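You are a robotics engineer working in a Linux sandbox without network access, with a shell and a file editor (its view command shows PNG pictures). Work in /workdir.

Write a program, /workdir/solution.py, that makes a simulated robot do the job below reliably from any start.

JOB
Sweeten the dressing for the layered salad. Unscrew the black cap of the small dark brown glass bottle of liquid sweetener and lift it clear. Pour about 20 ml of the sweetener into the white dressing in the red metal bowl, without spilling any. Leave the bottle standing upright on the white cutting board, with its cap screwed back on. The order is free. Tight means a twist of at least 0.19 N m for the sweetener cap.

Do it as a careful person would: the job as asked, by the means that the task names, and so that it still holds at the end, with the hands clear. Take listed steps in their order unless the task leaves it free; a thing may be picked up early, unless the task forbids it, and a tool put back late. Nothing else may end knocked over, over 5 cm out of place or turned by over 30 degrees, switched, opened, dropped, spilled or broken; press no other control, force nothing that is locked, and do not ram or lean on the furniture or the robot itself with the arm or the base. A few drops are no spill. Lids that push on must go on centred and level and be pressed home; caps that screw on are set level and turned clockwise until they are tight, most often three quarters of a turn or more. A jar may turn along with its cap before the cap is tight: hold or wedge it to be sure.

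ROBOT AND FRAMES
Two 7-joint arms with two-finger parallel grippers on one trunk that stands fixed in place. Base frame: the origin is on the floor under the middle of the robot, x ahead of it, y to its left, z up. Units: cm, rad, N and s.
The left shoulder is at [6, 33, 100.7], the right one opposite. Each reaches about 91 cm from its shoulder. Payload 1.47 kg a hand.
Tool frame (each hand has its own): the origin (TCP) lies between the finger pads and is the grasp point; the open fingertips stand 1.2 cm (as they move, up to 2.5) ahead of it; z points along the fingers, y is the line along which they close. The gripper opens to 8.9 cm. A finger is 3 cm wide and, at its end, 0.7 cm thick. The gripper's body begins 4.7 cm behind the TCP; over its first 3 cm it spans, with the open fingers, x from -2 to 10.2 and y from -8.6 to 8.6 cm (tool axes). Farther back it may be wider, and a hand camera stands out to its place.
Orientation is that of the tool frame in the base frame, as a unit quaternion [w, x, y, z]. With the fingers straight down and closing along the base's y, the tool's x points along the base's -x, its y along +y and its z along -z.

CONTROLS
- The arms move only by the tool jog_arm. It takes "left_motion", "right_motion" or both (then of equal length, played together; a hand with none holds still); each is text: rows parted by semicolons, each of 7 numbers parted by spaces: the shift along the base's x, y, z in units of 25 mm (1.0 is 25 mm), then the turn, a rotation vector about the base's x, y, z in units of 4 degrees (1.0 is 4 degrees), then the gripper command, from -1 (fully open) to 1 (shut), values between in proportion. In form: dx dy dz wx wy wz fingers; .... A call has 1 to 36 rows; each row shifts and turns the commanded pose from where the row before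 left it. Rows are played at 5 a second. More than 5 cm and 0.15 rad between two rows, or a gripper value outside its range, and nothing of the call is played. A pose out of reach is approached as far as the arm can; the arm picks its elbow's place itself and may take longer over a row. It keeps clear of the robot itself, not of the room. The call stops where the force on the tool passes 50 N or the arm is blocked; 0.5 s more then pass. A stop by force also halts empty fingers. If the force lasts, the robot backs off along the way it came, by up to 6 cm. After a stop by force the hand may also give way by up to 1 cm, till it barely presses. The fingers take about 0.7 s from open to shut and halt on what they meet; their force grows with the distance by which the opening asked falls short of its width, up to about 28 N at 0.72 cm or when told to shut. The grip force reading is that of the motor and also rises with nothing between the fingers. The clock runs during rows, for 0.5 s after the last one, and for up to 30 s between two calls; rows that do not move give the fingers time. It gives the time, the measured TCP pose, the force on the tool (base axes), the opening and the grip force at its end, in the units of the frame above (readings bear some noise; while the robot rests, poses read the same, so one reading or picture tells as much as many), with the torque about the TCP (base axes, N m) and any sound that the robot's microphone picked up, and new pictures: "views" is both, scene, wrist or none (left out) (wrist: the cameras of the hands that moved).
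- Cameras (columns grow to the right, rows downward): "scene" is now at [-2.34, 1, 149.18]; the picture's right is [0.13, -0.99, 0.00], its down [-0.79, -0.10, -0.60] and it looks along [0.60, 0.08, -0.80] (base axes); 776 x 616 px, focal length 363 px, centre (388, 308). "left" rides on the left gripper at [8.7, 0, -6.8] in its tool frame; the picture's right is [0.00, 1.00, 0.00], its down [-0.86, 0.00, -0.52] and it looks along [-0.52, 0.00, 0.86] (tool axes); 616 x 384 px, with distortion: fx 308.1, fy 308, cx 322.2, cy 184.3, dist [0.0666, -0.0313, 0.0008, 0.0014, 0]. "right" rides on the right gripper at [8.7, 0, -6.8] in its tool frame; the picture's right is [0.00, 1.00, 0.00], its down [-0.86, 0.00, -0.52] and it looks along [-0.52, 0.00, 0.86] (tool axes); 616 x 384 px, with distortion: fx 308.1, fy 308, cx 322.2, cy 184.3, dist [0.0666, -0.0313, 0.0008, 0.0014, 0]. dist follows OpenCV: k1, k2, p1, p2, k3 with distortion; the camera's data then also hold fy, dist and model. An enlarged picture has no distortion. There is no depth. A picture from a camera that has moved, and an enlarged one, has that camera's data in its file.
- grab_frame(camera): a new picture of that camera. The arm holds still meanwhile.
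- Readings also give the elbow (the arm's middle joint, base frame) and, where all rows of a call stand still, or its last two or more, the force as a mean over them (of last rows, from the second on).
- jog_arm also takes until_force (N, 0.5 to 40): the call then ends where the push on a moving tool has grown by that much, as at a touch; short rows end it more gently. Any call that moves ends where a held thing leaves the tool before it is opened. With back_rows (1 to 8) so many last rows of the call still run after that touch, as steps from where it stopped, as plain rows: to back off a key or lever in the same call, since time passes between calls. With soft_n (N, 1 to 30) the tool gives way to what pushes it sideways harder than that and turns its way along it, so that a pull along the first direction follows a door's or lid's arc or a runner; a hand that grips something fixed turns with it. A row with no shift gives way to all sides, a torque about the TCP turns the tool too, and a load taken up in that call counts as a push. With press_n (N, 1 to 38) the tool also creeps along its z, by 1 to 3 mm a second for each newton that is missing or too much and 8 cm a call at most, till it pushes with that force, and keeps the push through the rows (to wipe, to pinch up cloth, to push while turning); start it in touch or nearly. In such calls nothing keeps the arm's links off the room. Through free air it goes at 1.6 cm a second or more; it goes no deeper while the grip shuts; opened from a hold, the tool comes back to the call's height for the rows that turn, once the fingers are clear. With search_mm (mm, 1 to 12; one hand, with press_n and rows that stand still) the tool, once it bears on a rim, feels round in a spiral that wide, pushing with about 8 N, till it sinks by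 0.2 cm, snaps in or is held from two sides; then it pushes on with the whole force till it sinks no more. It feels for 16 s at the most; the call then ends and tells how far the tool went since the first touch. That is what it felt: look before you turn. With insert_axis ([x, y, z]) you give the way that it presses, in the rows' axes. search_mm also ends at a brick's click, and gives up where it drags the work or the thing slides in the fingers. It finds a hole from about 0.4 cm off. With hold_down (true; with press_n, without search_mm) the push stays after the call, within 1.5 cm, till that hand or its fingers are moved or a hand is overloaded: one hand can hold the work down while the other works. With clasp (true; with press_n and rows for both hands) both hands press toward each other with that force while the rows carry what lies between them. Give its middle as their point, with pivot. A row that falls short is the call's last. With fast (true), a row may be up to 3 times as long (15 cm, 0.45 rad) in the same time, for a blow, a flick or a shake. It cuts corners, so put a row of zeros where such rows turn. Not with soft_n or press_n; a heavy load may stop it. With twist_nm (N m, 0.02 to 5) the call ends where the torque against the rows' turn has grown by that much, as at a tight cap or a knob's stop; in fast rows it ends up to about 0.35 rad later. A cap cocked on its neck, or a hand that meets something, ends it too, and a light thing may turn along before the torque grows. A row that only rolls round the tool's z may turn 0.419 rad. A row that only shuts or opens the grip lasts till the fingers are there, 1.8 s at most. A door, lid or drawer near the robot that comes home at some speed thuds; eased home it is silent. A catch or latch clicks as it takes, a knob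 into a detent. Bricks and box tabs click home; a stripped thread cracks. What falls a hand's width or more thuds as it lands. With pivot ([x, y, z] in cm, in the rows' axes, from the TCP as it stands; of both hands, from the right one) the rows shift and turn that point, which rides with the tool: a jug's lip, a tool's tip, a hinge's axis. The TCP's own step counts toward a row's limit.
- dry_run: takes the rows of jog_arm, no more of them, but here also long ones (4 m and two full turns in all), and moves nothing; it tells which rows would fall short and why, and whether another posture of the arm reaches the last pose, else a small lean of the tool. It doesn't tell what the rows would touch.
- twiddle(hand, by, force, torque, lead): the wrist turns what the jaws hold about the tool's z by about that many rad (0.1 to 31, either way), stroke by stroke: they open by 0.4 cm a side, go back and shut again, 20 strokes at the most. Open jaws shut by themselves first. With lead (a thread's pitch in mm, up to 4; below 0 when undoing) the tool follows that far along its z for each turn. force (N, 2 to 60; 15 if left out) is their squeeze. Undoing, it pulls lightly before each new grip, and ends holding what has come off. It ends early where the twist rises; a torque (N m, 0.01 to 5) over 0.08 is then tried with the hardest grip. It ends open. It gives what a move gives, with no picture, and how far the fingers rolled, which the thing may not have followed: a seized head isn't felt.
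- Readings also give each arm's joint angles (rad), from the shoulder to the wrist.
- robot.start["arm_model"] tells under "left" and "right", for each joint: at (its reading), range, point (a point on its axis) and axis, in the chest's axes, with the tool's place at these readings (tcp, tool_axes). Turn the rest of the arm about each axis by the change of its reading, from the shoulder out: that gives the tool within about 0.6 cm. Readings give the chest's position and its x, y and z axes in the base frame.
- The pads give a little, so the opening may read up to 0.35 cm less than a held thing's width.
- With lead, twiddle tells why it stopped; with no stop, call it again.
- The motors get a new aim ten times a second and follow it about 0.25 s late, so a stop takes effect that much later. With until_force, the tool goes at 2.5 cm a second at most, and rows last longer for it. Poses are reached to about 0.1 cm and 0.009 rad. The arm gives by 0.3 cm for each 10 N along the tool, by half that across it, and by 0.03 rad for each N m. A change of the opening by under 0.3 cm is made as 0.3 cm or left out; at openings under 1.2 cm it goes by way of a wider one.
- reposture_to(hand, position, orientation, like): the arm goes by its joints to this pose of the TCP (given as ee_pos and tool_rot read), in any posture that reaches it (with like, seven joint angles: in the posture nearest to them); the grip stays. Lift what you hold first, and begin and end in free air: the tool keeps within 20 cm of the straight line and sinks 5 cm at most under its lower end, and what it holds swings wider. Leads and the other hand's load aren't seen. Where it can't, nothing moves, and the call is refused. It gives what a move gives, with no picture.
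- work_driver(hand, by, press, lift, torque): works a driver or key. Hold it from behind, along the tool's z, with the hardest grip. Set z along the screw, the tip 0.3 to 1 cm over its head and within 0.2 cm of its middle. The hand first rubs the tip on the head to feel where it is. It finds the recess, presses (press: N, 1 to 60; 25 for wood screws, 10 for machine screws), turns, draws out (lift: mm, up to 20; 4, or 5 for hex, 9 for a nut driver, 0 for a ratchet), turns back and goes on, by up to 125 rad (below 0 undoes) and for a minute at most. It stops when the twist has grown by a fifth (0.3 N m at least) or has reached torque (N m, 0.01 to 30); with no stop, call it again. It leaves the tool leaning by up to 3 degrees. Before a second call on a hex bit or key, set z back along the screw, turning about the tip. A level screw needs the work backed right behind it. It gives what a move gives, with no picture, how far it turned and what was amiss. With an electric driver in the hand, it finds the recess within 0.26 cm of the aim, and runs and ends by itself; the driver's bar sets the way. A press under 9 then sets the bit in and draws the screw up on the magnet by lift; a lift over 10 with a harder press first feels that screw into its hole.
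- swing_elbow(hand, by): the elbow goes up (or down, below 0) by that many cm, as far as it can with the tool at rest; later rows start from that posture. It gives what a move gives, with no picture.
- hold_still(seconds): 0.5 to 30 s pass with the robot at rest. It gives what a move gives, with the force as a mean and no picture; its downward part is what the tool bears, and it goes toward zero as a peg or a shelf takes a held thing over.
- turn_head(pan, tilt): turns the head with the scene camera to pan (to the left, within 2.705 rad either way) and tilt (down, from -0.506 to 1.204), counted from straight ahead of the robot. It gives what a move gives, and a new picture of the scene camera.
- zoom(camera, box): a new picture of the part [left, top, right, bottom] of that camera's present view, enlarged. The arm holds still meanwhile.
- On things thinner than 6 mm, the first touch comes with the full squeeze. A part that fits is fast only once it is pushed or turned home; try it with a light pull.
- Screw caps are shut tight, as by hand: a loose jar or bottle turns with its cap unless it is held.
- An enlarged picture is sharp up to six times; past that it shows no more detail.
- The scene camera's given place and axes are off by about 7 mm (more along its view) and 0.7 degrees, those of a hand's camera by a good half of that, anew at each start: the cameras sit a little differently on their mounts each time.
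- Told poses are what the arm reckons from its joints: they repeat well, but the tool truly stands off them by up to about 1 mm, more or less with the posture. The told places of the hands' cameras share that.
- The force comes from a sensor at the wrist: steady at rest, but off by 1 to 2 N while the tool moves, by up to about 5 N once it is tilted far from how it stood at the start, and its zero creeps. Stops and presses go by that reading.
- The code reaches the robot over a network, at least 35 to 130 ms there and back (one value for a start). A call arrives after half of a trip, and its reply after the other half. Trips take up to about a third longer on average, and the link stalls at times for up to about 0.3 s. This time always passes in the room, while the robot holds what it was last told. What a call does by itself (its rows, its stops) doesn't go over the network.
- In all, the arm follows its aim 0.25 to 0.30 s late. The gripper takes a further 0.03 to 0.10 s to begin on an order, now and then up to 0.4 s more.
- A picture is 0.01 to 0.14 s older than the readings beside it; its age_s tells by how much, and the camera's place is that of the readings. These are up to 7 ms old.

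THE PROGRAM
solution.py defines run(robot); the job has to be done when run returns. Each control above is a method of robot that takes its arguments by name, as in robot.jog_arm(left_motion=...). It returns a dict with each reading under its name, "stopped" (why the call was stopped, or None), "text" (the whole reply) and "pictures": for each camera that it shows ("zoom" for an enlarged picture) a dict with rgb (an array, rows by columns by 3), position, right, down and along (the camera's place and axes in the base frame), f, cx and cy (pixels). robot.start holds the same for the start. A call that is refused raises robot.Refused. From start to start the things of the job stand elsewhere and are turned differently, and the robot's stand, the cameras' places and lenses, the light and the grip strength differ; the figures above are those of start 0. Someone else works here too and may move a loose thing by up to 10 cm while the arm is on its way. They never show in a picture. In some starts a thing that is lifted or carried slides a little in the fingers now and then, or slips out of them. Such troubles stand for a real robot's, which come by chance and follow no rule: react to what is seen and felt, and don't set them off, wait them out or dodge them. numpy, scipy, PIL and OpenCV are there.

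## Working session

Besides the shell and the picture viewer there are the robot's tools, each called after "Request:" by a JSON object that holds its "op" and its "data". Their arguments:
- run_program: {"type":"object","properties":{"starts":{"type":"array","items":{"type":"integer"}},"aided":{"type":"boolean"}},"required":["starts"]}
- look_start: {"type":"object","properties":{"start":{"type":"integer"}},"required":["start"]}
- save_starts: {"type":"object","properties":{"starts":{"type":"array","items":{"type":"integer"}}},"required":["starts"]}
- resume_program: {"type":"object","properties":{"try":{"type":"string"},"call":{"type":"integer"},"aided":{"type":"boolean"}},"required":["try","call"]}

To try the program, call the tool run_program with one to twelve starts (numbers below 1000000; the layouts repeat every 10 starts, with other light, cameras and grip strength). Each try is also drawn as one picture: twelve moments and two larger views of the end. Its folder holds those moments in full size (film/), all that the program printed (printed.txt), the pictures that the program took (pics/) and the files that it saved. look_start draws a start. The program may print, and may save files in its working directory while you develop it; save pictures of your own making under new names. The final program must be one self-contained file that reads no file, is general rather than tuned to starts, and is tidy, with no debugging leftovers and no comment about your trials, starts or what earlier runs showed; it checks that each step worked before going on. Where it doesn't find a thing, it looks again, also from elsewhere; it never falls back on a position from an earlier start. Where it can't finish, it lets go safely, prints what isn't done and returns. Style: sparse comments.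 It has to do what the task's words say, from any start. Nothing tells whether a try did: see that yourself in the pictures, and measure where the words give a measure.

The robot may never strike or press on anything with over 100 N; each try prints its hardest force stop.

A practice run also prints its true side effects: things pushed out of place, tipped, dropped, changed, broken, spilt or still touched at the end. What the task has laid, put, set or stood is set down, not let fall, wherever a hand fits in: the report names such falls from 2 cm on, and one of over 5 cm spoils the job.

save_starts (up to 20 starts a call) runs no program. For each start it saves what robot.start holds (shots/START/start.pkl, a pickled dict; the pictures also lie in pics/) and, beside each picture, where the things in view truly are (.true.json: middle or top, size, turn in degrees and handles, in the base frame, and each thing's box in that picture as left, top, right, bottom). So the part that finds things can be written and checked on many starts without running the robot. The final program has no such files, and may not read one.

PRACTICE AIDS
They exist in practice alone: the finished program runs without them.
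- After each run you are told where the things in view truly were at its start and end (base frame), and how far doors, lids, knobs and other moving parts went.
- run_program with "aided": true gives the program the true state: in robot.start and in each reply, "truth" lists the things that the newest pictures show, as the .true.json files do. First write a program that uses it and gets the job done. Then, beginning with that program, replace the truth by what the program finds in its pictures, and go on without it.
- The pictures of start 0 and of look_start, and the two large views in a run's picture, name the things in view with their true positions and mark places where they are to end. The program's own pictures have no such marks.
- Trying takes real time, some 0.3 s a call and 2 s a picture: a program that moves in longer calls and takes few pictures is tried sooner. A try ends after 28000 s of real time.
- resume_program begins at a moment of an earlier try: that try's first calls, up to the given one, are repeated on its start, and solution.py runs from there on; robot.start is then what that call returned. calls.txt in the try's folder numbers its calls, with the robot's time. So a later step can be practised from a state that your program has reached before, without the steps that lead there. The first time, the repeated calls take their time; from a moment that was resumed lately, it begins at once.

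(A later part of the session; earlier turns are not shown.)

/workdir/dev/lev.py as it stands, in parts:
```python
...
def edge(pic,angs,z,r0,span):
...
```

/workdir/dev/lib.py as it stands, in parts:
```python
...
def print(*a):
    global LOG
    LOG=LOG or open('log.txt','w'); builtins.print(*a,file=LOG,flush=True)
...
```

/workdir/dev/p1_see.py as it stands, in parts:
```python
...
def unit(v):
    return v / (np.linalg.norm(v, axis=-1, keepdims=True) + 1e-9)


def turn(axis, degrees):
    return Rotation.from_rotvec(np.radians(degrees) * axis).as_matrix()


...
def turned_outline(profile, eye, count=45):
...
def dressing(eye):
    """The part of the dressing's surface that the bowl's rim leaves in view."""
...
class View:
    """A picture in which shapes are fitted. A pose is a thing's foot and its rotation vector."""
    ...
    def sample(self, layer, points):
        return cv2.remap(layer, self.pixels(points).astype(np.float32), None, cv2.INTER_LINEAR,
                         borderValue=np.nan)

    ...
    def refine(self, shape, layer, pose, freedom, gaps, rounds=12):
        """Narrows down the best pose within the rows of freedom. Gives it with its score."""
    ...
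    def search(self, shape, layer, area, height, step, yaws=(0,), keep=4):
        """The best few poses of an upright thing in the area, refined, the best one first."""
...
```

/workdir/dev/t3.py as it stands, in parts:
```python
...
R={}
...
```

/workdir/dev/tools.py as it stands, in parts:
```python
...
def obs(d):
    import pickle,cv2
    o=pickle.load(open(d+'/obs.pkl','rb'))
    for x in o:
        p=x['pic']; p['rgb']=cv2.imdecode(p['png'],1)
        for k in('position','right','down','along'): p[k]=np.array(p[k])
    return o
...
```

```bash
cd /workdir/dev; cat > t6.py <<'E'
from tools import *; import p1_see; from p1_see import *; import glob,time
np.set_printoptions(precision=2,suppress=True)
def tilt(ax,a): return np.r_[np.cross(7*Z,ax),ax]*np.radians(a)
O=[obs(d) for d in sorted(glob.glob('../runs/015*'))]
def test(name,shape,lay,gaps,rounds):
    A=[]
    for o in O:
        g=lambda t,k=0:[x for x in o if x['tag']==t][k]
        x=g('ref',1); v=View(x['pic']); R=x['right'][1]; a=unit(R[:,2]*[1,1,0]); y=R[:,1]
        F=np.vstack([np.eye(6)[:3]*.5,tilt(X,2),tilt(Y,2)])
        p0,s0=v.refine(shape,lay(v),np.r_[42,8,104.05,0,0,0],F,gaps,rounds)
        x1=g('back',1); v=View(x1['pic'])
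        p1,s1=v.refine(shape,lay(v),p0,F,gaps,rounds)
        A.append([np.degrees(p0[3:]@y),np.degrees((p1-p0)[3:]@y),np.degrees((p1-p0)[3:]@a),s0])
    A=np.array(A); print(name,'ref',A[:,0].mean().round(2),A[:,0].std().round(2),'d',A[:,1],'roll',A[:,2].std().round(2),A[:,3].min().round(2))
nohole=lambda e:turned_outline(OPEN_BOTTLE,e)
test('base',open_bottle,lambda v:v.red,(.4,.05),16)
test('long',open_bottle,lambda v:v.red,(.4,.03),30)
test('nohole',nohole,lambda v:v.red,(.4,.03),30)
test('soft',open_bottle,lambda v:v.red*.5,(.4,.03),30)
test('soft nohole',nohole,lambda v:v.red*.5,(.4,.03),30)
test('green',open_bottle,lambda v:v.green,(.4,.03),30)
E
python3 t6.py; cat > t4.py <<'E'
exec(open('t3.py').read().split('R={}')[0])
A=[];B=[]
for name,pic,T,what in D:
    if 'd' not in what: continue
    v=View(pic); c=np.array(T['steel bowl']['centre'][:2]); red=np.log((v.rgb[...,0]+4)/(v.rgb[...,1]+4))
    for p,s in v.search(dressing,v.blue,WORKTOP,COUNTER,1.25,keep=8):
        foot=p[:3]; edge=dressing(v.eye-foot)[0]; mid=edge.mean(0)
        inner=v.sample(v.blue,foot+mid+(edge-mid)*np.array([.2,.45,.7])[:,None,None])
        t=unit((v.eye-foot)*[1,1,0]); arc=np.array([turn(Z,a)@t for a in range(-40,41,10)])
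        o,i=[np.nanmedian(v.sample(red,foot+np.array([s_*arc*r+h*Z for r,h in((9.6,7),(9.2,6))]))) for s_ in(1,-1)]
        f=(s,100*np.nanmedian(np.abs(np.diff(inner,axis=1))),o-i)
        e=np.linalg.norm(foot[:2]-c)
        if e<3: A.append(f)
        elif e>5 and s>.5: B.append(f+(foot[0],foot[1]))
A,B=np.array(A),np.array(B); np.set_printoptions(precision=2,suppress=True)
print(len(A),len(B)); print(np.percentile(A,[0,5,50,95,100],axis=0)); print(np.percentile(B,[0,5,50,95,100],axis=0))
print(B[(B[:,1]<2.5)&(B[:,2]>.15)][:20])
E
python3 t4.py
```

```text
base ref -2.16 0.58 d [ 2.84  0.3   1.22  0.53  1.01  0.15 -0.12  0.41 -0.32  2.22] roll 0.44 0.72
long ref -2.01 0.77 d [ 3.28  0.06  0.73  0.24  1.25  0.53 -0.02  0.32  0.08  2.7 ] roll 0.41 0.72
nohole ref -0.03 0.5 d [-7.28  0.15  0.88  0.46  1.06  0.09  0.13  0.56  0.01  2.48] roll 1.93 0.7
soft ref -2.15 0.62 d [ 3.76  0.35  0.48  0.45  1.48 -0.   -0.23  0.73  0.34  3.46] roll 0.31 0.56
soft nohole ref -0.43 0.51 d [ 2.65  0.55  1.58  0.98  0.84 -0.44 -0.02  0.76  0.22  2.91] roll 0.86 0.57
green ref -2.18 0.68 d [ 3.61  0.45  0.64 -0.11  1.36  0.09  0.03  0.61  0.14  2.71] roll 0.41 0.68
57 204
[[0.59 0.14 0.18]
 [0.69 0.19 0.55]
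 [0.9  0.41 0.72]
 [0.96 1.2  0.86]
 [0.97 1.49 0.91]]
[[  0.5    0.66  -0.56  29.65 -45.79]
 [  0.51   1.05  -0.47  40.42 -42.66]
 [  0.65   2.3    0.01  68.1   48.06]
 [  0.93   6.02   0.22  82.19  56.98]
 [  0.94  11.18   0.54  84.82  59.31]]
[[  0.54   1.89   0.16  83.93 -37.12]
 [  0.54   1.78   0.15  83.95 -37.14]
 [  0.53   1.34   0.44  61.61 -38.86]
 [  0.51   0.81   0.22  40.77  11.91]
 [  0.56   1.83   0.15  81.1  -39.62]
 [  0.57   1.82   0.16  81.11 -39.62]
 [  0.51   0.99   0.17  30.05  -9.11]
 [  0.52   1.59   0.22  36.47  13.04]
 [  0.51   1.72   0.17  84.44 -38.89]
 [  0.55   2.27   0.27  58.94 -41.3 ]
 [  0.51   1.53   0.18  84.41 -38.88]
 [  0.52   1.23   0.23  40.36  12.07]
 [  0.61   1.21   0.29  73.34  40.46]
 [  0.57   0.81   0.31  82.19 -19.15]
 [  0.57   1.05   0.34  78.38  31.05]
 [  0.56   1.57   0.34  79.91  29.95]
 [  0.55   1.45   0.24  82.68 -31.95]
 [  0.58   0.66   0.21  78.33 -27.  ]]
```

```bash
cd /workdir; ls; ls dev; cat dev/p1_see.py
```

```text
dev
pics
runs
shots
solution.py
start0
calib.py
e1.py
e2.py
e3.py
e4.py
e5.py
e6.py
e7.py
e8.py
e9.py
lev.py
lib.py
m.png
p1_see.py
prof.py
see0.py
slides.py
t1.py
t2.py
t3.py
t4.py
t5.py
t6.py
tools.py
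weigh.py
"""Unscrew the sweetener bottle, pour about 20 ml into the dressing, cap it and stand it on the board.

The left hand lifts the bottle by its cap and passes it to the right hand, unscrews the cap and
keeps it. The right hand pours. Lengths are in cm, angles in degrees unless they say otherwise.
"""
import cv2
import numpy as np
from scipy.spatial.transform import Rotation

X, Y, Z = np.eye(3)

COUNTER = 91.4
WORKTOP = (25, 85, -45, 60)  # x and y limits of the search

# (height, radius) of the dark parts of the bottle, from the upper edge of its label on
SHOULDER = [(6.53, 2.41), (7.1, 2.36), (7.4, 2.21), (7.8, 1.83), (8.2, 1.5), (8.63, 1.04)]
OPEN_BOTTLE = SHOULDER + [(10.1, 1.03)]
CAPPED_BOTTLE = SHOULDER + [(8.65, 1.36), (10.4, 1.36), (10.42, 0.64), (11.1, 0.6), (12.2, 0.66),
                            (12.7, 0.48), (13.1, 0.05)]
MOUTH, MOUTH_RADIUS, COLLAR_TOP = 10.1, 0.85, 10.35
BOWL_RIM, BOWL_RADIUS, DRESSING, DRESSING_RADIUS = 8.9, 10.1, 3.6, 7.0
BOARD_HALF, BOARD_TOP = np.array([11.0, 15.5]), 1.0


def unit(v):
    return v / (np.linalg.norm(v, axis=-1, keepdims=True) + 1e-9)


def turn(axis, degrees):
    return Rotation.from_rotvec(np.radians(degrees) * axis).as_matrix()


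def circle(count):
    angles = np.arange(count) * 2 * np.pi / count
    return np.c_[np.cos(angles), np.sin(angles), np.zeros(count)]


# A shape takes the camera's place in the thing's own frame and gives points on the edges seen
# from there, each with the direction toward the lighter side.

def turned_outline(profile, eye, count=45):
    away, high = np.hypot(eye[0], eye[1]), eye[2]
    h = np.linspace(profile[0][0], profile[-1][0], 160)
    r = np.minimum(np.interp(h, *np.transpose(profile)), 0.9 * away)
    # Cast every ring onto the plane through the axis and keep the widest one at each level.
    ends = high + (h - high) * away / (away + np.outer([-1, 1], r))
    level = np.linspace(ends.min() + 1e-3, ends.max() - 1e-3, 400)
    scale = np.clip((level[:, None] - high) / (h - high + 1e-9), 0.1, 10)
    x = away * (1 - 1 / scale)
    y = np.sqrt(np.maximum(r * r - x * x, 0))
    ring = (y * scale).argmax(1)
    x, y, scale = (a[np.arange(len(level)), ring] for a in (x, y, scale))
    u, v = y * scale, level * away / np.hypot(away, high - h.mean())
    length = np.r_[0, np.cumsum(np.hypot(np.diff(u), np.diff(v)))]
    keep = np.searchsorted(length, np.linspace(0, length[-1], count)).clip(0, len(v) - 1)
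    toward = unit(eye * [1, 1, 0])
    across = np.cross(Z, toward)
    up = unit(np.cross(eye - h.mean() * Z, across))
    spine = np.outer(x[keep], toward) + np.outer(h[ring[keep]], Z)
    du, dv = np.gradient(u[keep]), np.gradient(v[keep])
    return (np.vstack([spine + np.outer(y[keep], s * across) for s in (1, -1)]),
            np.vstack([unit(np.outer(dv, s * across) - np.outer(du, up)) for s in (1, -1)]))


def capped_bottle(eye):
    return turned_outline(CAPPED_BOTTLE, eye)


def open_bottle(eye):
    points, normals = turned_outline(OPEN_BOTTLE, eye)
    ring = circle(24)
    return np.vstack([points, MOUTH_RADIUS * ring + MOUTH * Z]), np.vstack([normals, ring])


def dressing(eye):
    """The part of the dressing's surface that the bowl's rim leaves in view."""
    scale = (eye[2] - DRESSING) / (eye[2] - BOWL_RIM)
    window, reach = eye * [1, 1, 0] * (1 - scale), BOWL_RADIUS * scale
    ring = circle(48)
    offset = DRESSING_RADIUS * ring - window
    hidden = np.linalg.norm(offset, axis=1, keepdims=True) > reach
    points = np.where(hidden, window + reach * unit(offset), DRESSING_RADIUS * ring)
    return points + DRESSING * Z, -np.where(hidden, unit(offset), ring)


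def board(eye):
    along = np.linspace(-0.92, 0.92, 14)
    sides = [(s * a, b) for a, b in ((X, Y), (Y, X)) for s in (1, -1)]
    points = np.vstack([out + np.outer(along, b) for out, b in sides]) * np.r_[BOARD_HALF, 0]
    return points + BOARD_TOP * Z, np.repeat([-out for out, _ in sides], len(along), axis=0)


class View:
    """A picture in which shapes are fitted. A pose is a thing's foot and its rotation vector."""

    def __init__(self, picture):
        self.camera = picture
        self.eye = np.asarray(picture['position'], float)
        self.axes = np.array([picture[k] for k in ('right', 'down', 'along')], float)
        self.rgb = cv2.GaussianBlur(picture['rgb'].astype(np.float32), (0, 0), 0.9)
        self.red, self.green, self.blue = (np.log(c + 0.15 * c.mean() + 1) for c in cv2.split(self.rgb))

    def pixels(self, points):
        camera = self.camera
        x, y, depth = np.moveaxis((points - self.eye) @ self.axes.T, -1, 0)
        x, y = x / np.maximum(depth, 0.01), y / np.maximum(depth, 0.01)
        if camera.get('dist') is not None:
            k1, k2, p1, p2 = camera['dist'][:4]
            r2 = np.minimum(x * x + y * y, 2)
            k = 1 + k1 * r2 + k2 * r2 * r2
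            x, y = (x * k + 2 * p1 * x * y + p2 * (r2 + 2 * x * x),
                    y * k + 2 * p2 * x * y + p1 * (r2 + 2 * y * y))
        return np.stack([camera['cx'] + camera['f'] * x,
                         camera['cy'] + camera.get('fy', camera['f']) * y], -1)

    def box(self, points):
        """The box round the points, for zoom."""
        uv, size = self.pixels(points), self.red.shape[::-1]
        low = np.clip(uv.min(0), 0, np.subtract(size, 60))
        return [int(v) for v in (*low, *np.clip(uv.max(0), low + 60, size))]

    def sample(self, layer, points):
        return cv2.remap(layer, self.pixels(points).astype(np.float32), None, cv2.INTER_LINEAR,
                         borderValue=np.nan)

    def score(self, shape, layer, poses, gap):
        """How clearly the shape's edges show, from -1 to 1, at each of some neighbouring poses."""
        turns = Rotation.from_rotvec(poses[:, 3:]).as_matrix()
        middle = poses.mean(0)
        points, normals = shape(Rotation.from_rotvec(-middle[3:]).apply(self.eye - middle[:3]))
        light, dark = (self.sample(layer, poses[:, None, :3] + (points + s * normals) @ turns.transpose(0, 2, 1))
                       for s in (gap, -gap))
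        return np.nan_to_num(np.tanh((light - dark) / 0.5)).mean(1)

    def refine(self, shape, layer, pose, freedom, gaps, rounds=12):
        """Narrows down the best pose within the rows of freedom. Gives it with its score."""
        random = np.random.default_rng(0)
        spread = ident = np.eye(len(freedom))
        for gap in np.geomspace(*gaps, rounds):
            steps = random.multivariate_normal(np.zeros(len(freedom)), spread, 160 * len(freedom))
            best = steps[np.argsort(self.score(shape, layer, pose + steps @ freedom, gap))[-len(steps) // 16:]]
            pose = pose + best.mean(0) @ freedom
            spread = best.T @ best / len(best) + ident * (0.05 * gap / gaps[0]) ** 2
        return pose, self.score(shape, layer, pose[None], (gaps[0] + gaps[1]) / 2)[0]

    def search(self, shape, layer, area, height, step, yaws=(0,), keep=4):
        """The best few poses of an upright thing in the area, refined, the best one first."""
        tile = np.mgrid[0:10:step, 0:10:step].reshape(2, -1).T
        found = []
        for x in np.arange(area[0], area[1], 10):
            for y in np.arange(area[2], area[3], 10):
                for yaw in np.radians(yaws):
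                    poses = np.c_[tile + (x, y), np.tile([height, 0, 0, yaw], (len(tile), 1))]
                    scores = self.score(shape, layer, poses, 0.8 * step)
                    found.append((poses[scores.argmax()], scores.max()))
        freedom = np.diag([step, step, 0, 0, 0, 0.08])[[0, 1, 5] if len(yaws) > 1 else [0, 1]]
        found = [self.refine(shape, layer, pose, freedom, (0.8 * step, 0.4 * step), 5)
                 for pose, _ in sorted(found, key=lambda f: -f[1])[:keep]]
        return sorted(found, key=lambda f: -f[1])
```

```bash
cd /workdir; cat dev/lib.py; echo ------; cat dev/e8.py; echo ------; cat dev/weigh.py; echo -----; cat dev/tools.py
```

```text
import numpy as np, pickle, cv2, builtins
LOG=None
def print(*a):
    global LOG
    LOG=LOG or open('log.txt','w'); builtins.print(*a,file=LOG,flush=True)
from scipy.spatial.transform import Rotation as Rot
X,Y,Z=np.eye(3)
def unit(v): v=np.asarray(v,float); return v/np.linalg.norm(v)
def rot(axis,deg): return Rot.from_rotvec(unit(axis)*np.radians(deg)).as_matrix()
def quat2R(q): return Rot.from_quat([q[1],q[2],q[3],q[0]]).as_matrix()
def R2quat(R): q=Rot.from_matrix(R).as_quat(); return [float(q[3]),*map(float,q[:3])]
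DOWN=np.diag([-1.,1,-1])
def topdown(yaw=0,lean=0): return rot(Z,yaw)@rot(Y,-lean)@DOWN
def side(az,pitch=0,up=True):
    R=np.column_stack([Z,-Y,X]) if up else np.column_stack([-Z,Y,X])
    return rot(Z,az)@rot(Y,pitch)@R
def g_of(w): return float(np.clip(1-2*w/8.9,-1,1))
class Kin:
    def __init__(s,m,chest=(0,0,100.7)):
        s.at=np.array(m['at']); s.rng=np.array(m['range']); s.pt=np.array(m['point'])+chest
        s.ax=np.array([unit(a) for a in m['axis']]); s.tcp=np.array(m['tcp'])+chest; s.R=np.array(m['tool_axes']).T
    def fk(s,q):
        R=np.eye(3); t=np.zeros(3); P=[];A=[]
        for i in range(7):
            P.append(R@s.pt[i]+t); A.append(R@s.ax[i])
            Ri=Rot.from_rotvec(s.ax[i]*(q[i]-s.at[i])).as_matrix()
            t=t+R@(s.pt[i]-Ri@s.pt[i]); R=R@Ri
        return R@s.tcp+t,R@s.R,np.array(P),np.array(A)
    def ik(s,p,R,q0,n=80):
        q=np.array(q0,float)
        for _ in range(n):
            pp,RR,P,A=s.fk(q)
            e=np.r_[p-pp,20*Rot.from_matrix(R@RR.T).as_rotvec()]
            if np.linalg.norm(e)<0.02: break
            J=np.vstack([np.cross(A,pp-P).T,20*A.T])
            dq=J.T@np.linalg.solve(J@J.T+2*np.eye(6),e)
            q=np.clip(q+dq*min(1,0.2/np.abs(dq).max()),s.rng[:,0]+.05,s.rng[:,1]-.05)
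        return q,np.linalg.norm(e)
class Bot:
    def __init__(s,robot):
        s.r=robot; s.last=dict(robot.start); s.g={h:g_of(robot.start[h+'_width']) if robot.start[h+'_finger_force']<8 else 1. for h in('left','right')}
    def call(s,name,**k):
        r=getattr(s.r,name)(**k); s.last.update(r)
        if r.get('stopped'): print('STOP',name,r['stopped'])
        return r
    def p(s,h): return np.array(s.last[h+'_ee_pos'])
    def R(s,h): return quat2R(s.last[h+'_tool_rot'])
    def rows(s,h,poses,g=None):
        p,R=s.p(h),s.R(h); out=[]
        g=s.g[h] if g is None else g
        for pp,RR in poses:
            d=(pp-p)/2.5; w=np.degrees(Rot.from_matrix(RR@R.T).as_rotvec())/4
            out.append(' '.join('%.4f'%v for v in [*d,*w,g])); p,R=pp,RR
        return out
    def move(s,step=3.,turn=6.,n=None,kw={},**T):
        plan={}
        N=1
        for h,t in T.items():
            p=s.p(h) if t[0] is None else np.array(t[0],float); R=s.R(h) if t[1] is None else t[1]
            w=Rot.from_matrix(R@s.R(h).T).as_rotvec()
            if len(t)>2: s.g[h]=t[2]
            plan[h]=(p,w); N=max(N,np.linalg.norm(p-s.p(h))/step,np.degrees(np.linalg.norm(w))/turn)
        N=n or int(np.ceil(N))
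        rows={h:s.rows(h,[(s.p(h)+(p-s.p(h))*k/N,Rot.from_rotvec(w*k/N).as_matrix()@s.R(h)) for k in range(1,N+1)]) for h,(p,w) in plan.items()}
        for i in range(0,N,36):
            r=s.call('jog_arm',**{h+'_motion':'; '.join(v[i:i+36]) for h,v in rows.items()},**kw)
            if r['stopped']: break
        for h,(p,w) in plan.items():
            if np.linalg.norm(p-s.p(h))>0.4: print('SHORT',h,p.round(1),s.p(h),r['text'][:200].split('time_s')[0])
        return r
    def grip(s,h,g,n=4):
        s.g[h]=g
        return s.call('jog_arm',**{h+'_motion':'; '.join(['0 0 0 0 0 0 %.4f'%g]*n)})
    def truth(s,name):
        for t in s.last.get('truth',[]):
            if t['name']==name: return t
    def show(s,tag,hs=('left','right')):
        L=s.last
        print('%s t=%.0f'%(tag,L['time_s']),*['| %s %s w%.2f f%.0f F%s'%(h[0],L[h+'_ee_pos'],L[h+'_width'],L[h+'_finger_force'],L[h+'_force']) for h in hs],
              *['| %s %s y%s t%s'%(n[10:],t['centre'],t['yaw'],t['tilt']) for n in('sweetener bottle','sweetener cap') for t in [s.truth(n)] if t])
def project(pic,P):
    d=np.asarray(P,float)-pic['position']; z=d@pic['along']; x=d@pic['right']/z; y=d@pic['down']/z
    if 'dist' in pic:
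        k1,k2,p1,p2,k3=pic['dist']; r2=x*x+y*y; k=1+k1*r2+k2*r2*r2
        x,y=x*k+2*p1*x*y+p2*(r2+2*x*x),y*k+p1*(r2+2*y*y)+2*p2*x*y
    return np.stack([pic['cx']+pic['f']*x,pic['cy']+pic.get('fy',pic['f'])*y],-1)
def boxat(pic,P,half):
    u=project(pic,P); r=half*pic['f']/((np.asarray(P)-pic['position'])@pic['along'])
    h,w=pic['rgb'].shape[:2]
    return [int(max(0,u[0]-r)),int(max(0,u[1]-r)),int(min(w,u[0]+r)),int(min(h,u[1]+r))]
------
def head(r): return r['text'].split('time_s')[0][:300].replace('\n',' ')+' // '+r['text'].split('head pan, tilt')[1].split(']',1)[1].replace('\n',' ')[:200]
def run(robot):
    b=Bot(robot); obs=[]
    try: go(b,robot,obs)
    except Exception as e:
        import traceback; print(traceback.format_exc()); builtins.print('EXC',repr(e)[:200])
    pickle.dump(obs,open('obs.pkl','wb'))
def go(b,robot,obs):
    seen={}
    call0=b.call
    def call(name,**k):
        r=call0(name,**k)
        for t in r.get('truth',[]): seen[t['name']]=t
        if 'sound' in r.get('text','').lower() or 'hear' in r.get('text','').lower(): print('SOUND',head(r))
        return r
    b.call=call
    for t in robot.start['truth']: seen[t['name']]=t
    def keep(tag,p):
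        q=dict(p); q['png']=cv2.imencode('.png',q.pop('rgb'))[1]
        obs.append(dict(tag=tag,pic=q,truth=dict(seen),t=b.last['time_s'],**{h:(b.p(h),b.R(h),b.last[h+'_width']) for h in('left','right')})); return p
    def look(tag,c): return keep(tag,b.call('grab_frame',camera=c)['pictures'][c])
    def zoom(tag,c,box): return keep(tag,b.call('zoom',camera=c,box=box)['pictures']['zoom'])
    def C(n): return np.array(seen[n]['centre'])
    def rel(tag,hs='lr'):
        s='%-8s t=%.0f'%(tag,b.last['time_s'])
        for h,n in(('left','sweetener cap'),('right','sweetener bottle')):
            if h[0] in hs:
                t=b.truth(n)
                s+=' | %s w%.2f f%.0f'%(h[0],b.last[h+'_width'],b.last[h+'_finger_force'])
                if t: s+=' %s y%.0f t%s'%((b.R(h).T@(np.array(t['centre'])-b.p(h))).round(1),t['yaw'],t['tilt'])
        print(s)
    b.move(left=([29,42,121],topdown(-20),g_of(5)),right=([29,-42,121],topdown(20)),step=4.5)
    sc=keep('park',b.call('turn_head',pan=0,tilt=0.8)['pictures']['scene'])
    zoom('parkz','scene',boxat(sc,C('sweetener bottle'),14))
    RL=topdown(-42,25); zl=RL[:,2]
    def cap(): return C('sweetener bottle')*[1,1,0]+[0,0,91.4+9.8]-1.3*zl
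    b.move(left=(cap()-9*zl+3*Z,RL),step=4); look('hover','left'); rel('hover','l')
    b.move(left=(cap()-5*zl,RL),step=2); look('near','left')
    b.move(left=(cap()-5*zl,RL),step=2)
    b.move(left=(cap(),RL),step=1,kw=dict(until_force=6)); pass
    b.grip('left',1); rel('grip','l'); look('grip','left')
    b.move(left=(b.p('left')+3*Z,None),step=1); rel('lift','l')
    W=np.array([42,8,104.]); RS=side(48,-5); a=RS[:,2]
    b.move(left=(W+9.8*Z-1.3*zl,RL),step=2); look('work','left'); rel('work','l')
    r=b.call('reposture_to',hand='right',position=[38,-14,116],orientation=R2quat(side(30,5)),like=[0.5,-0.1,0.2,2.9,0,-1.3,0]); print(r['right_joint angles'])
    G=W+4*Z
    b.move(right=(G-9*a,RS)); look('pre','right'); rel('pre')
    if b.last['left_width']<2: return
    G=C('sweetener bottle')-1.05*Z
    b.move(right=(G-0.3*a,RS),step=1,kw=dict(until_force=5)); pass
    b.grip('right',1); rel('rgrip'); look('rgrip','right')
    RV=topdown(-42)
    b.grip('left',g_of(4.5)); b.move(left=(G+7*Z,RV),turn=5); look('regrip','right'); b.grip('left',1); rel('regrip')
    r=b.call('twiddle',hand='left',by=-10,force=28,lead=-3); print(head(r),b.last['left_joint angles']); rel('off')
    pl,Rl=b.p('left'),b.R('left'); pr,Rr=b.p('right'),b.R('right')
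    b.move(left=(pl+9*Z,None),step=1.5); rel('lifted')
    b.move(left=(pl+9*Z,RV),turn=8); print(b.last['left_joint angles'])
    look('ref','left'); look('ref','right'); zoom('refz','right',[200,0,440,150]); rel('ref')
    look('bowl','scene')
    m=Rr.T@(G+1.05*Z-pr)
    def plan():
        c=C('steel bowl')
        for az in np.degrees(np.arctan2(c[1]+33,c[0]-6))+np.arange(0,60,3):
            d=rot(Z,az+90)@X; t=rot(Z,az)@X
            if np.linalg.norm((c-7.6*d-24.7*t)[:2]-[6,-33])>31: break
        def pose(th,z):
            R=rot(-t,th)@side(az,-5); M=c*[1,1,0]+z*Z-6.5*d
            return M-R@m,R
        print('bowl',c,'az',az)
        return pose
    pose=plan()
    b.move(right=(pr+[2,-10,0],None),step=2); b.move(right=(pr+[3,-14,9],None),step=2); rel('away','r')
    b.move(right=pose(0,117),step=2.5); look('over','right'); look('over','scene'); rel('over','r'); print(b.last['right_joint angles'])
    pose=plan()
    b.move(right=pose(45,112),turn=5); look('t45','right'); look('t45','scene'); rel('t45','r')
    pose=plan()
    b.move(right=pose(68,109.7),turn=3); rel('t68','r')
    for th in range(76,88,2):
        b.move(right=pose(th,109.7),n=2); zoom('p%d'%th,'right',[150,40,400,196]); zoom('q%d'%th,'right',[150,40,400,196])
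    b.call('hold_still',seconds=3); look('t86','right'); rel('t86','r'); print(b.last['right_joint angles'])
    b.move(right=pose(45,112),turn=5); b.move(right=pose(0,117),turn=5); rel('up','r')
    b.move(right=(pr+[3,-14,9],Rr),step=2.5); b.move(right=(pr+[2,-10,0],Rr),step=2); b.move(right=(pr,Rr),step=2); b.move(right=(pr,Rr))
    look('back','left'); look('back','right'); zoom('backz','right',[200,0,440,150]); rel('back')
    e=C('sweetener bottle')-C('sweetener cap'); print('err',e)
    if b.last['left_width']<2 or b.last['right_width']<4: return
    top=pl*[1,1,0]+(C('sweetener bottle')[2]+6.0)*Z
    gap=lambda: print('gap',(C('sweetener cap')-C('sweetener bottle')).round(1),b.p('left'))
    b.move(left=(top+1.8*Z,RV),step=.5,kw=dict(until_force=3)); rel('in')
    b.move(left=(top-1*Z,RV),step=.2,kw=dict(until_force=2.5)); rel('touch'); gap()
    r=b.call('jog_arm',left_motion='; '.join(['0 0 0 0 0 0 1']*3),press_n=5,search_mm=7); rel('seat'); gap()
    r=b.call('twiddle',hand='left',by=9,force=28,lead=3,torque=0.3); print(head(r),b.last['left_joint angles']); rel('tight'); gap()
    b.g['left']=g_of(4.5)
    b.move(left=(None,RV),turn=8); look('tight','left'); look('tight','right')
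    b.grip('left',1); b.grip('right',-1); rel('hand','l')
    b.move(right=(pr-11*Rr[:,2],None))
    look('board','scene'); look('board','left')
    D=C('cutting board')*[1,1,0]
    b.move(left=(D+108*Z,None),step=2); look('above','left'); look('above','scene'); rel('above','l')
    D=C('cutting board')*[1,1,0]
    b.move(left=(D+105.5*Z,None),step=2); b.move(left=(D+102*Z,None),step=.4,kw=dict(until_force=4)); rel('set','l'); print(b.p('left'))
    b.grip('left',g_of(5)); b.move(left=(D+112*Z,None),step=2); look('end','left'); b.move(left=([29,42,121],None)); sc=look('end','scene'); gap()
------
def weigh(b,robot,B,board):
    """practice only: carry the capped bottle (foot at B) to the kitchen scale, read it, and bring it back"""
    S=np.array([board[0]+25.0,board[1]-85.0,0])
    def pose(P,z):
        az=np.degrees(np.arctan2(P[1]+33,P[0]-6)); R=topdown(az,35)
        return np.array([P[0],P[1],z])-1.3*R[:,2],R
    b.move(right=(*pose(B,112),g_of(5)))
    b.move(right=pose(B,101.4),step=1.5); b.grip('right',1); b.show('wgrip',['right'])
    b.move(right=pose(B,114),step=1.5)
    b.move(right=pose([52,-32],114),step=2)
    b.move(right=pose(S,114),step=2)
    b.move(right=pose(S,105.5),step=2)
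    b.move(right=pose(S,101.4),step=.5,kw=dict(until_force=4)); b.show('wset',['right'])
    b.grip('right',g_of(4.5),8)
    pic=b.call('turn_head',pan=-0.6,tilt=0.7)['pictures']['scene']
    pic=b.call('zoom',camera='scene',box=boxat(pic,S+[-6,0,93.4],9))['pictures']['zoom']
    cv2.imwrite('scale%d.png'%b.last['time_s'],pic['rgb'][...,::-1])
    return pose
-----
import json,glob,numpy as np
from PIL import Image,ImageDraw
def load(png):
    d=json.load(open(png[:-4]+'.json'))
    for k in('position','right','down','along','dist'):
        if k in d: d[k]=np.array(d[k])
    d['rgb']=np.array(Image.open(png).convert('RGB')); return d
def sheet(files,cols=3,w=520,gamma=0.65,out='/workdir/dev/m.png'):
    ims=[]
    for f in files:
        im=Image.open(f).convert('RGB') if isinstance(f,str) else Image.fromarray(f)
        im=im.resize((w,int(im.height*w/im.width)),Image.LANCZOS).point(lambda v:int(255*(v/255)**gamma))
        if isinstance(f,str): ImageDraw.Draw(im).text((3,3),f.split('/')[-3][-9:]+' '+f.split('/')[-1][:-4],fill=(0,255,255))
        ims.append(im)
    rows=[ims[i:i+cols] for i in range(0,len(ims),cols)]
    W=Image.new('RGB',(w*cols,sum(max(i.height for i in r) for r in rows))); y=0
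    for r in rows:
        for k,i in enumerate(r): W.paste(i,(k*w,y))
        y+=max(i.height for i in r)
    W.save(out)
def obs(d):
    import pickle,cv2
    o=pickle.load(open(d+'/obs.pkl','rb'))
    for x in o:
        p=x['pic']; p['rgb']=cv2.imdecode(p['png'],1)
        for k in('position','right','down','along'): p[k]=np.array(p[k])
    return o
if __name__=='__main__':
    import sys
    sheet(sys.argv[3:],int(sys.argv[1]),int(sys.argv[2]))
```

```bash
cd /workdir; cat dev/t4.py; echo ------; cat dev/t5.py; echo ------; cat dev/t6.py; echo -----; cat dev/t2.py; echo ----; cat dev/t3.py
```

```text
exec(open('t3.py').read().split('R={}')[0])
A=[];B=[]
for name,pic,T,what in D:
    if 'd' not in what: continue
    v=View(pic); c=np.array(T['steel bowl']['centre'][:2]); red=np.log((v.rgb[...,0]+4)/(v.rgb[...,1]+4))
    for p,s in v.search(dressing,v.blue,WORKTOP,COUNTER,1.25,keep=8):
        foot=p[:3]; edge=dressing(v.eye-foot)[0]; mid=edge.mean(0)
        inner=v.sample(v.blue,foot+mid+(edge-mid)*np.array([.2,.45,.7])[:,None,None])
        t=unit((v.eye-foot)*[1,1,0]); arc=np.array([turn(Z,a)@t for a in range(-40,41,10)])
        o,i=[np.nanmedian(v.sample(red,foot+np.array([s_*arc*r+h*Z for r,h in((9.6,7),(9.2,6))]))) for s_ in(1,-1)]
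        f=(s,100*np.nanmedian(np.abs(np.diff(inner,axis=1))),o-i)
        e=np.linalg.norm(foot[:2]-c)
        if e<3: A.append(f)
        elif e>5 and s>.5: B.append(f+(foot[0],foot[1]))
A,B=np.array(A),np.array(B); np.set_printoptions(precision=2,suppress=True)
print(len(A),len(B)); print(np.percentile(A,[0,5,50,95,100],axis=0)); print(np.percentile(B,[0,5,50,95,100],axis=0))
print(B[(B[:,1]<2.5)&(B[:,2]>.15)][:20])
------
from tools import *; from p1_see import *; import glob,time
np.set_printoptions(precision=2,suppress=True)
def tilt(ax,a): return np.r_[np.cross(7*Z,ax),ax]*np.radians(a)
E=[]
for d in sorted(glob.glob('../runs/015*')):
    o=obs(d); g=lambda t,k=0:[x for x in o if x['tag']==t][k]; foot=lambda x:np.array(x['truth']['sweetener bottle']['centre'])-5.05*Z
    s=d[-2:]
    for tag in('hover','near','end'):
        x=g(tag); v=View(x['pic']); c=foot(x)
        f=v.search(capped_bottle,v.red,(c[0]-13,c[0]+12,c[1]-13,c[1]+12),c[2],.4,keep=3)
        p,sc=v.refine(capped_bottle,v.red,f[0][0],np.eye(6)[:3]*.4,(.3,.07))
        other=max([s for q,s in f if np.linalg.norm(q[:2]-c[:2])>3]+[0])
        s+=' | %s %.2f %.2f %.2f'%(p[:3]-c,f[0][1],sc,other)
    print(s)
print()
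for d in sorted(glob.glob('../runs/015*')):
    o=obs(d); g=lambda t,k=0:[x for x in o if x['tag']==t][k]; foot=lambda x:np.array(x['truth']['sweetener bottle']['centre'])-5.05*Z
    x=g('ref',1); v=View(x['pic']); R=x['right'][1]; a=unit(R[:,2]*[1,1,0]); y=R[:,1]; t=time.time()
    p0,s0=v.refine(open_bottle,v.red,np.r_[42,8,104.05,0,0,0],np.vstack([np.eye(6)[:3]*.5,tilt(X,1.5),tilt(Y,1.5)]),(.4,.05),16)
    x1=g('back',1); v=View(x1['pic'])
    p1,s1=v.refine(open_bottle,v.red,p0+np.r_[x1['right'][0]-x['right'][0],0,0,0],np.vstack([np.r_[Z,0,0,0]*1.0,np.r_[a,0,0,0]*.4,np.r_[y,0,0,0]*.1,tilt(y,3),tilt(a,.5)]),(.4,.05),16)
    c=lambda p:p[:3]+Rotation.from_rotvec(p[3:]).apply(5.05*Z)
    print(d[-2:],'ref tilt',np.degrees([p0[3:]@y,p0[3:]@a]),'%.2f %.2f'%(s0,s1),'moved',c(p1)-c(p0),'true',foot(x1)-foot(x),'tilt',np.degrees([(p1-p0)[3:]@y,(p1-p0)[3:]@a]),x['truth']['sweetener bottle']['tilt'],x1['truth']['sweetener bottle']['tilt'],'%.1f'%(time.time()-t))
------
from tools import *; import p1_see; from p1_see import *; import glob,time
np.set_printoptions(precision=2,suppress=True)
def tilt(ax,a): return np.r_[np.cross(7*Z,ax),ax]*np.radians(a)
O=[obs(d) for d in sorted(glob.glob('../runs/015*'))]
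def test(name,shape,lay,gaps,rounds):
    A=[]
    for o in O:
        g=lambda t,k=0:[x for x in o if x['tag']==t][k]
        x=g('ref',1); v=View(x['pic']); R=x['right'][1]; a=unit(R[:,2]*[1,1,0]); y=R[:,1]
        F=np.vstack([np.eye(6)[:3]*.5,tilt(X,2),tilt(Y,2)])
        p0,s0=v.refine(shape,lay(v),np.r_[42,8,104.05,0,0,0],F,gaps,rounds)
        x1=g('back',1); v=View(x1['pic'])
        p1,s1=v.refine(shape,lay(v),p0,F,gaps,rounds)
        A.append([np.degrees(p0[3:]@y),np.degrees((p1-p0)[3:]@y),np.degrees((p1-p0)[3:]@a),s0])
    A=np.array(A); print(name,'ref',A[:,0].mean().round(2),A[:,0].std().round(2),'d',A[:,1],'roll',A[:,2].std().round(2),A[:,3].min().round(2))
nohole=lambda e:turned_outline(OPEN_BOTTLE,e)
test('base',open_bottle,lambda v:v.red,(.4,.05),16)
test('long',open_bottle,lambda v:v.red,(.4,.03),30)
test('nohole',nohole,lambda v:v.red,(.4,.03),30)
test('soft',open_bottle,lambda v:v.red*.5,(.4,.03),30)
test('soft nohole',nohole,lambda v:v.red*.5,(.4,.03),30)
test('green',open_bottle,lambda v:v.green,(.4,.03),30)
-----
from tools import *; from see0 import *; import glob,time
O=[obs(d) for d in sorted(glob.glob('../runs/015*'))]
ims=[]
for i,o in enumerate(O):
    T={x['tag']:x for x in o}; row=[]
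    for th in range(76,88,2):
        a,b=[cv2.GaussianBlur(T[c+str(th)]['pic']['rgb'].astype(np.float32).mean(2),(0,0),2.5) for c in'pq']
        d=np.abs(a-b); row.append('%5.1f/%3.1f'%(d.max(),np.median(d)))
        if i in(0,1,3,6,9): 
            im=T['p%d'%th]['pic']['rgb'].copy(); im[...,2]=np.clip(d*12,0,255); ims.append(im)
    print(20+i,*row, round(T['q76']['t']-T['p76']['t'],2))
sheet(ims,6,270,gamma=.7)
----
from tools import *; from p1_see import *; import glob,time,pickle,json
D=[]
for d in sorted(glob.glob('../runs/015*')):
    o=obs(d); g=lambda t,k=0:[x for x in o if x['tag']==t][k]
    for tag,k,what in(('park',0,'bdc'),('t45',1,'d'),('bowl',0,'d'),('above',1,'c'),('end',1,'bc')):
        x=g(tag,k); D.append((d[-2:]+tag,x['pic'],x['truth'],what))
for i in range(20):
    s=pickle.load(open('../shots/%d/start.pkl'%i,'rb')); T={t['name']:t for t in json.load(open('../shots/%d/pics/000_scene.true.json'%i))['things']}
    D.append(('%02dstart'%i,s['pictures']['scene'],T,'bdc'))
R={}
for name,pic,T,what in D:
    v=View(pic)
    for w in what:
        n={'b':'sweetener bottle','d':'steel bowl','c':'cutting board'}[w]
        if n not in T: continue
        t=time.time()
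        f=v.search(capped_bottle,v.red,WORKTOP,COUNTER+('end' in name),.5,keep=6) if w=='b' else v.search(dressing,v.blue,WORKTOP,COUNTER,1.25,keep=6) if w=='d' else v.search(board,v.blue,WORKTOP,COUNTER,2,range(0,180,10))
        c=np.array(T[n]['centre'][:2]); e=f[0][0][:2]-c
        other=max([s for p,s in f if np.linalg.norm(p[:2]-c)>4]+[0])
        R.setdefault((w,name[2:]),[]).append((*e,f[0][1],other,time.time()-t))
for k,v in sorted(R.items()):
    v=np.array(v); print(k,len(v),'bias',np.median(v[:,:2],0).round(1),'maxerr',np.linalg.norm(v[:,:2],axis=1).max().round(1),'score min/med',v[:,2].min().round(2),np.median(v[:,2]).round(2),'other max',v[:,3].max().round(2),'t',v[:,4].mean().round(2))
```

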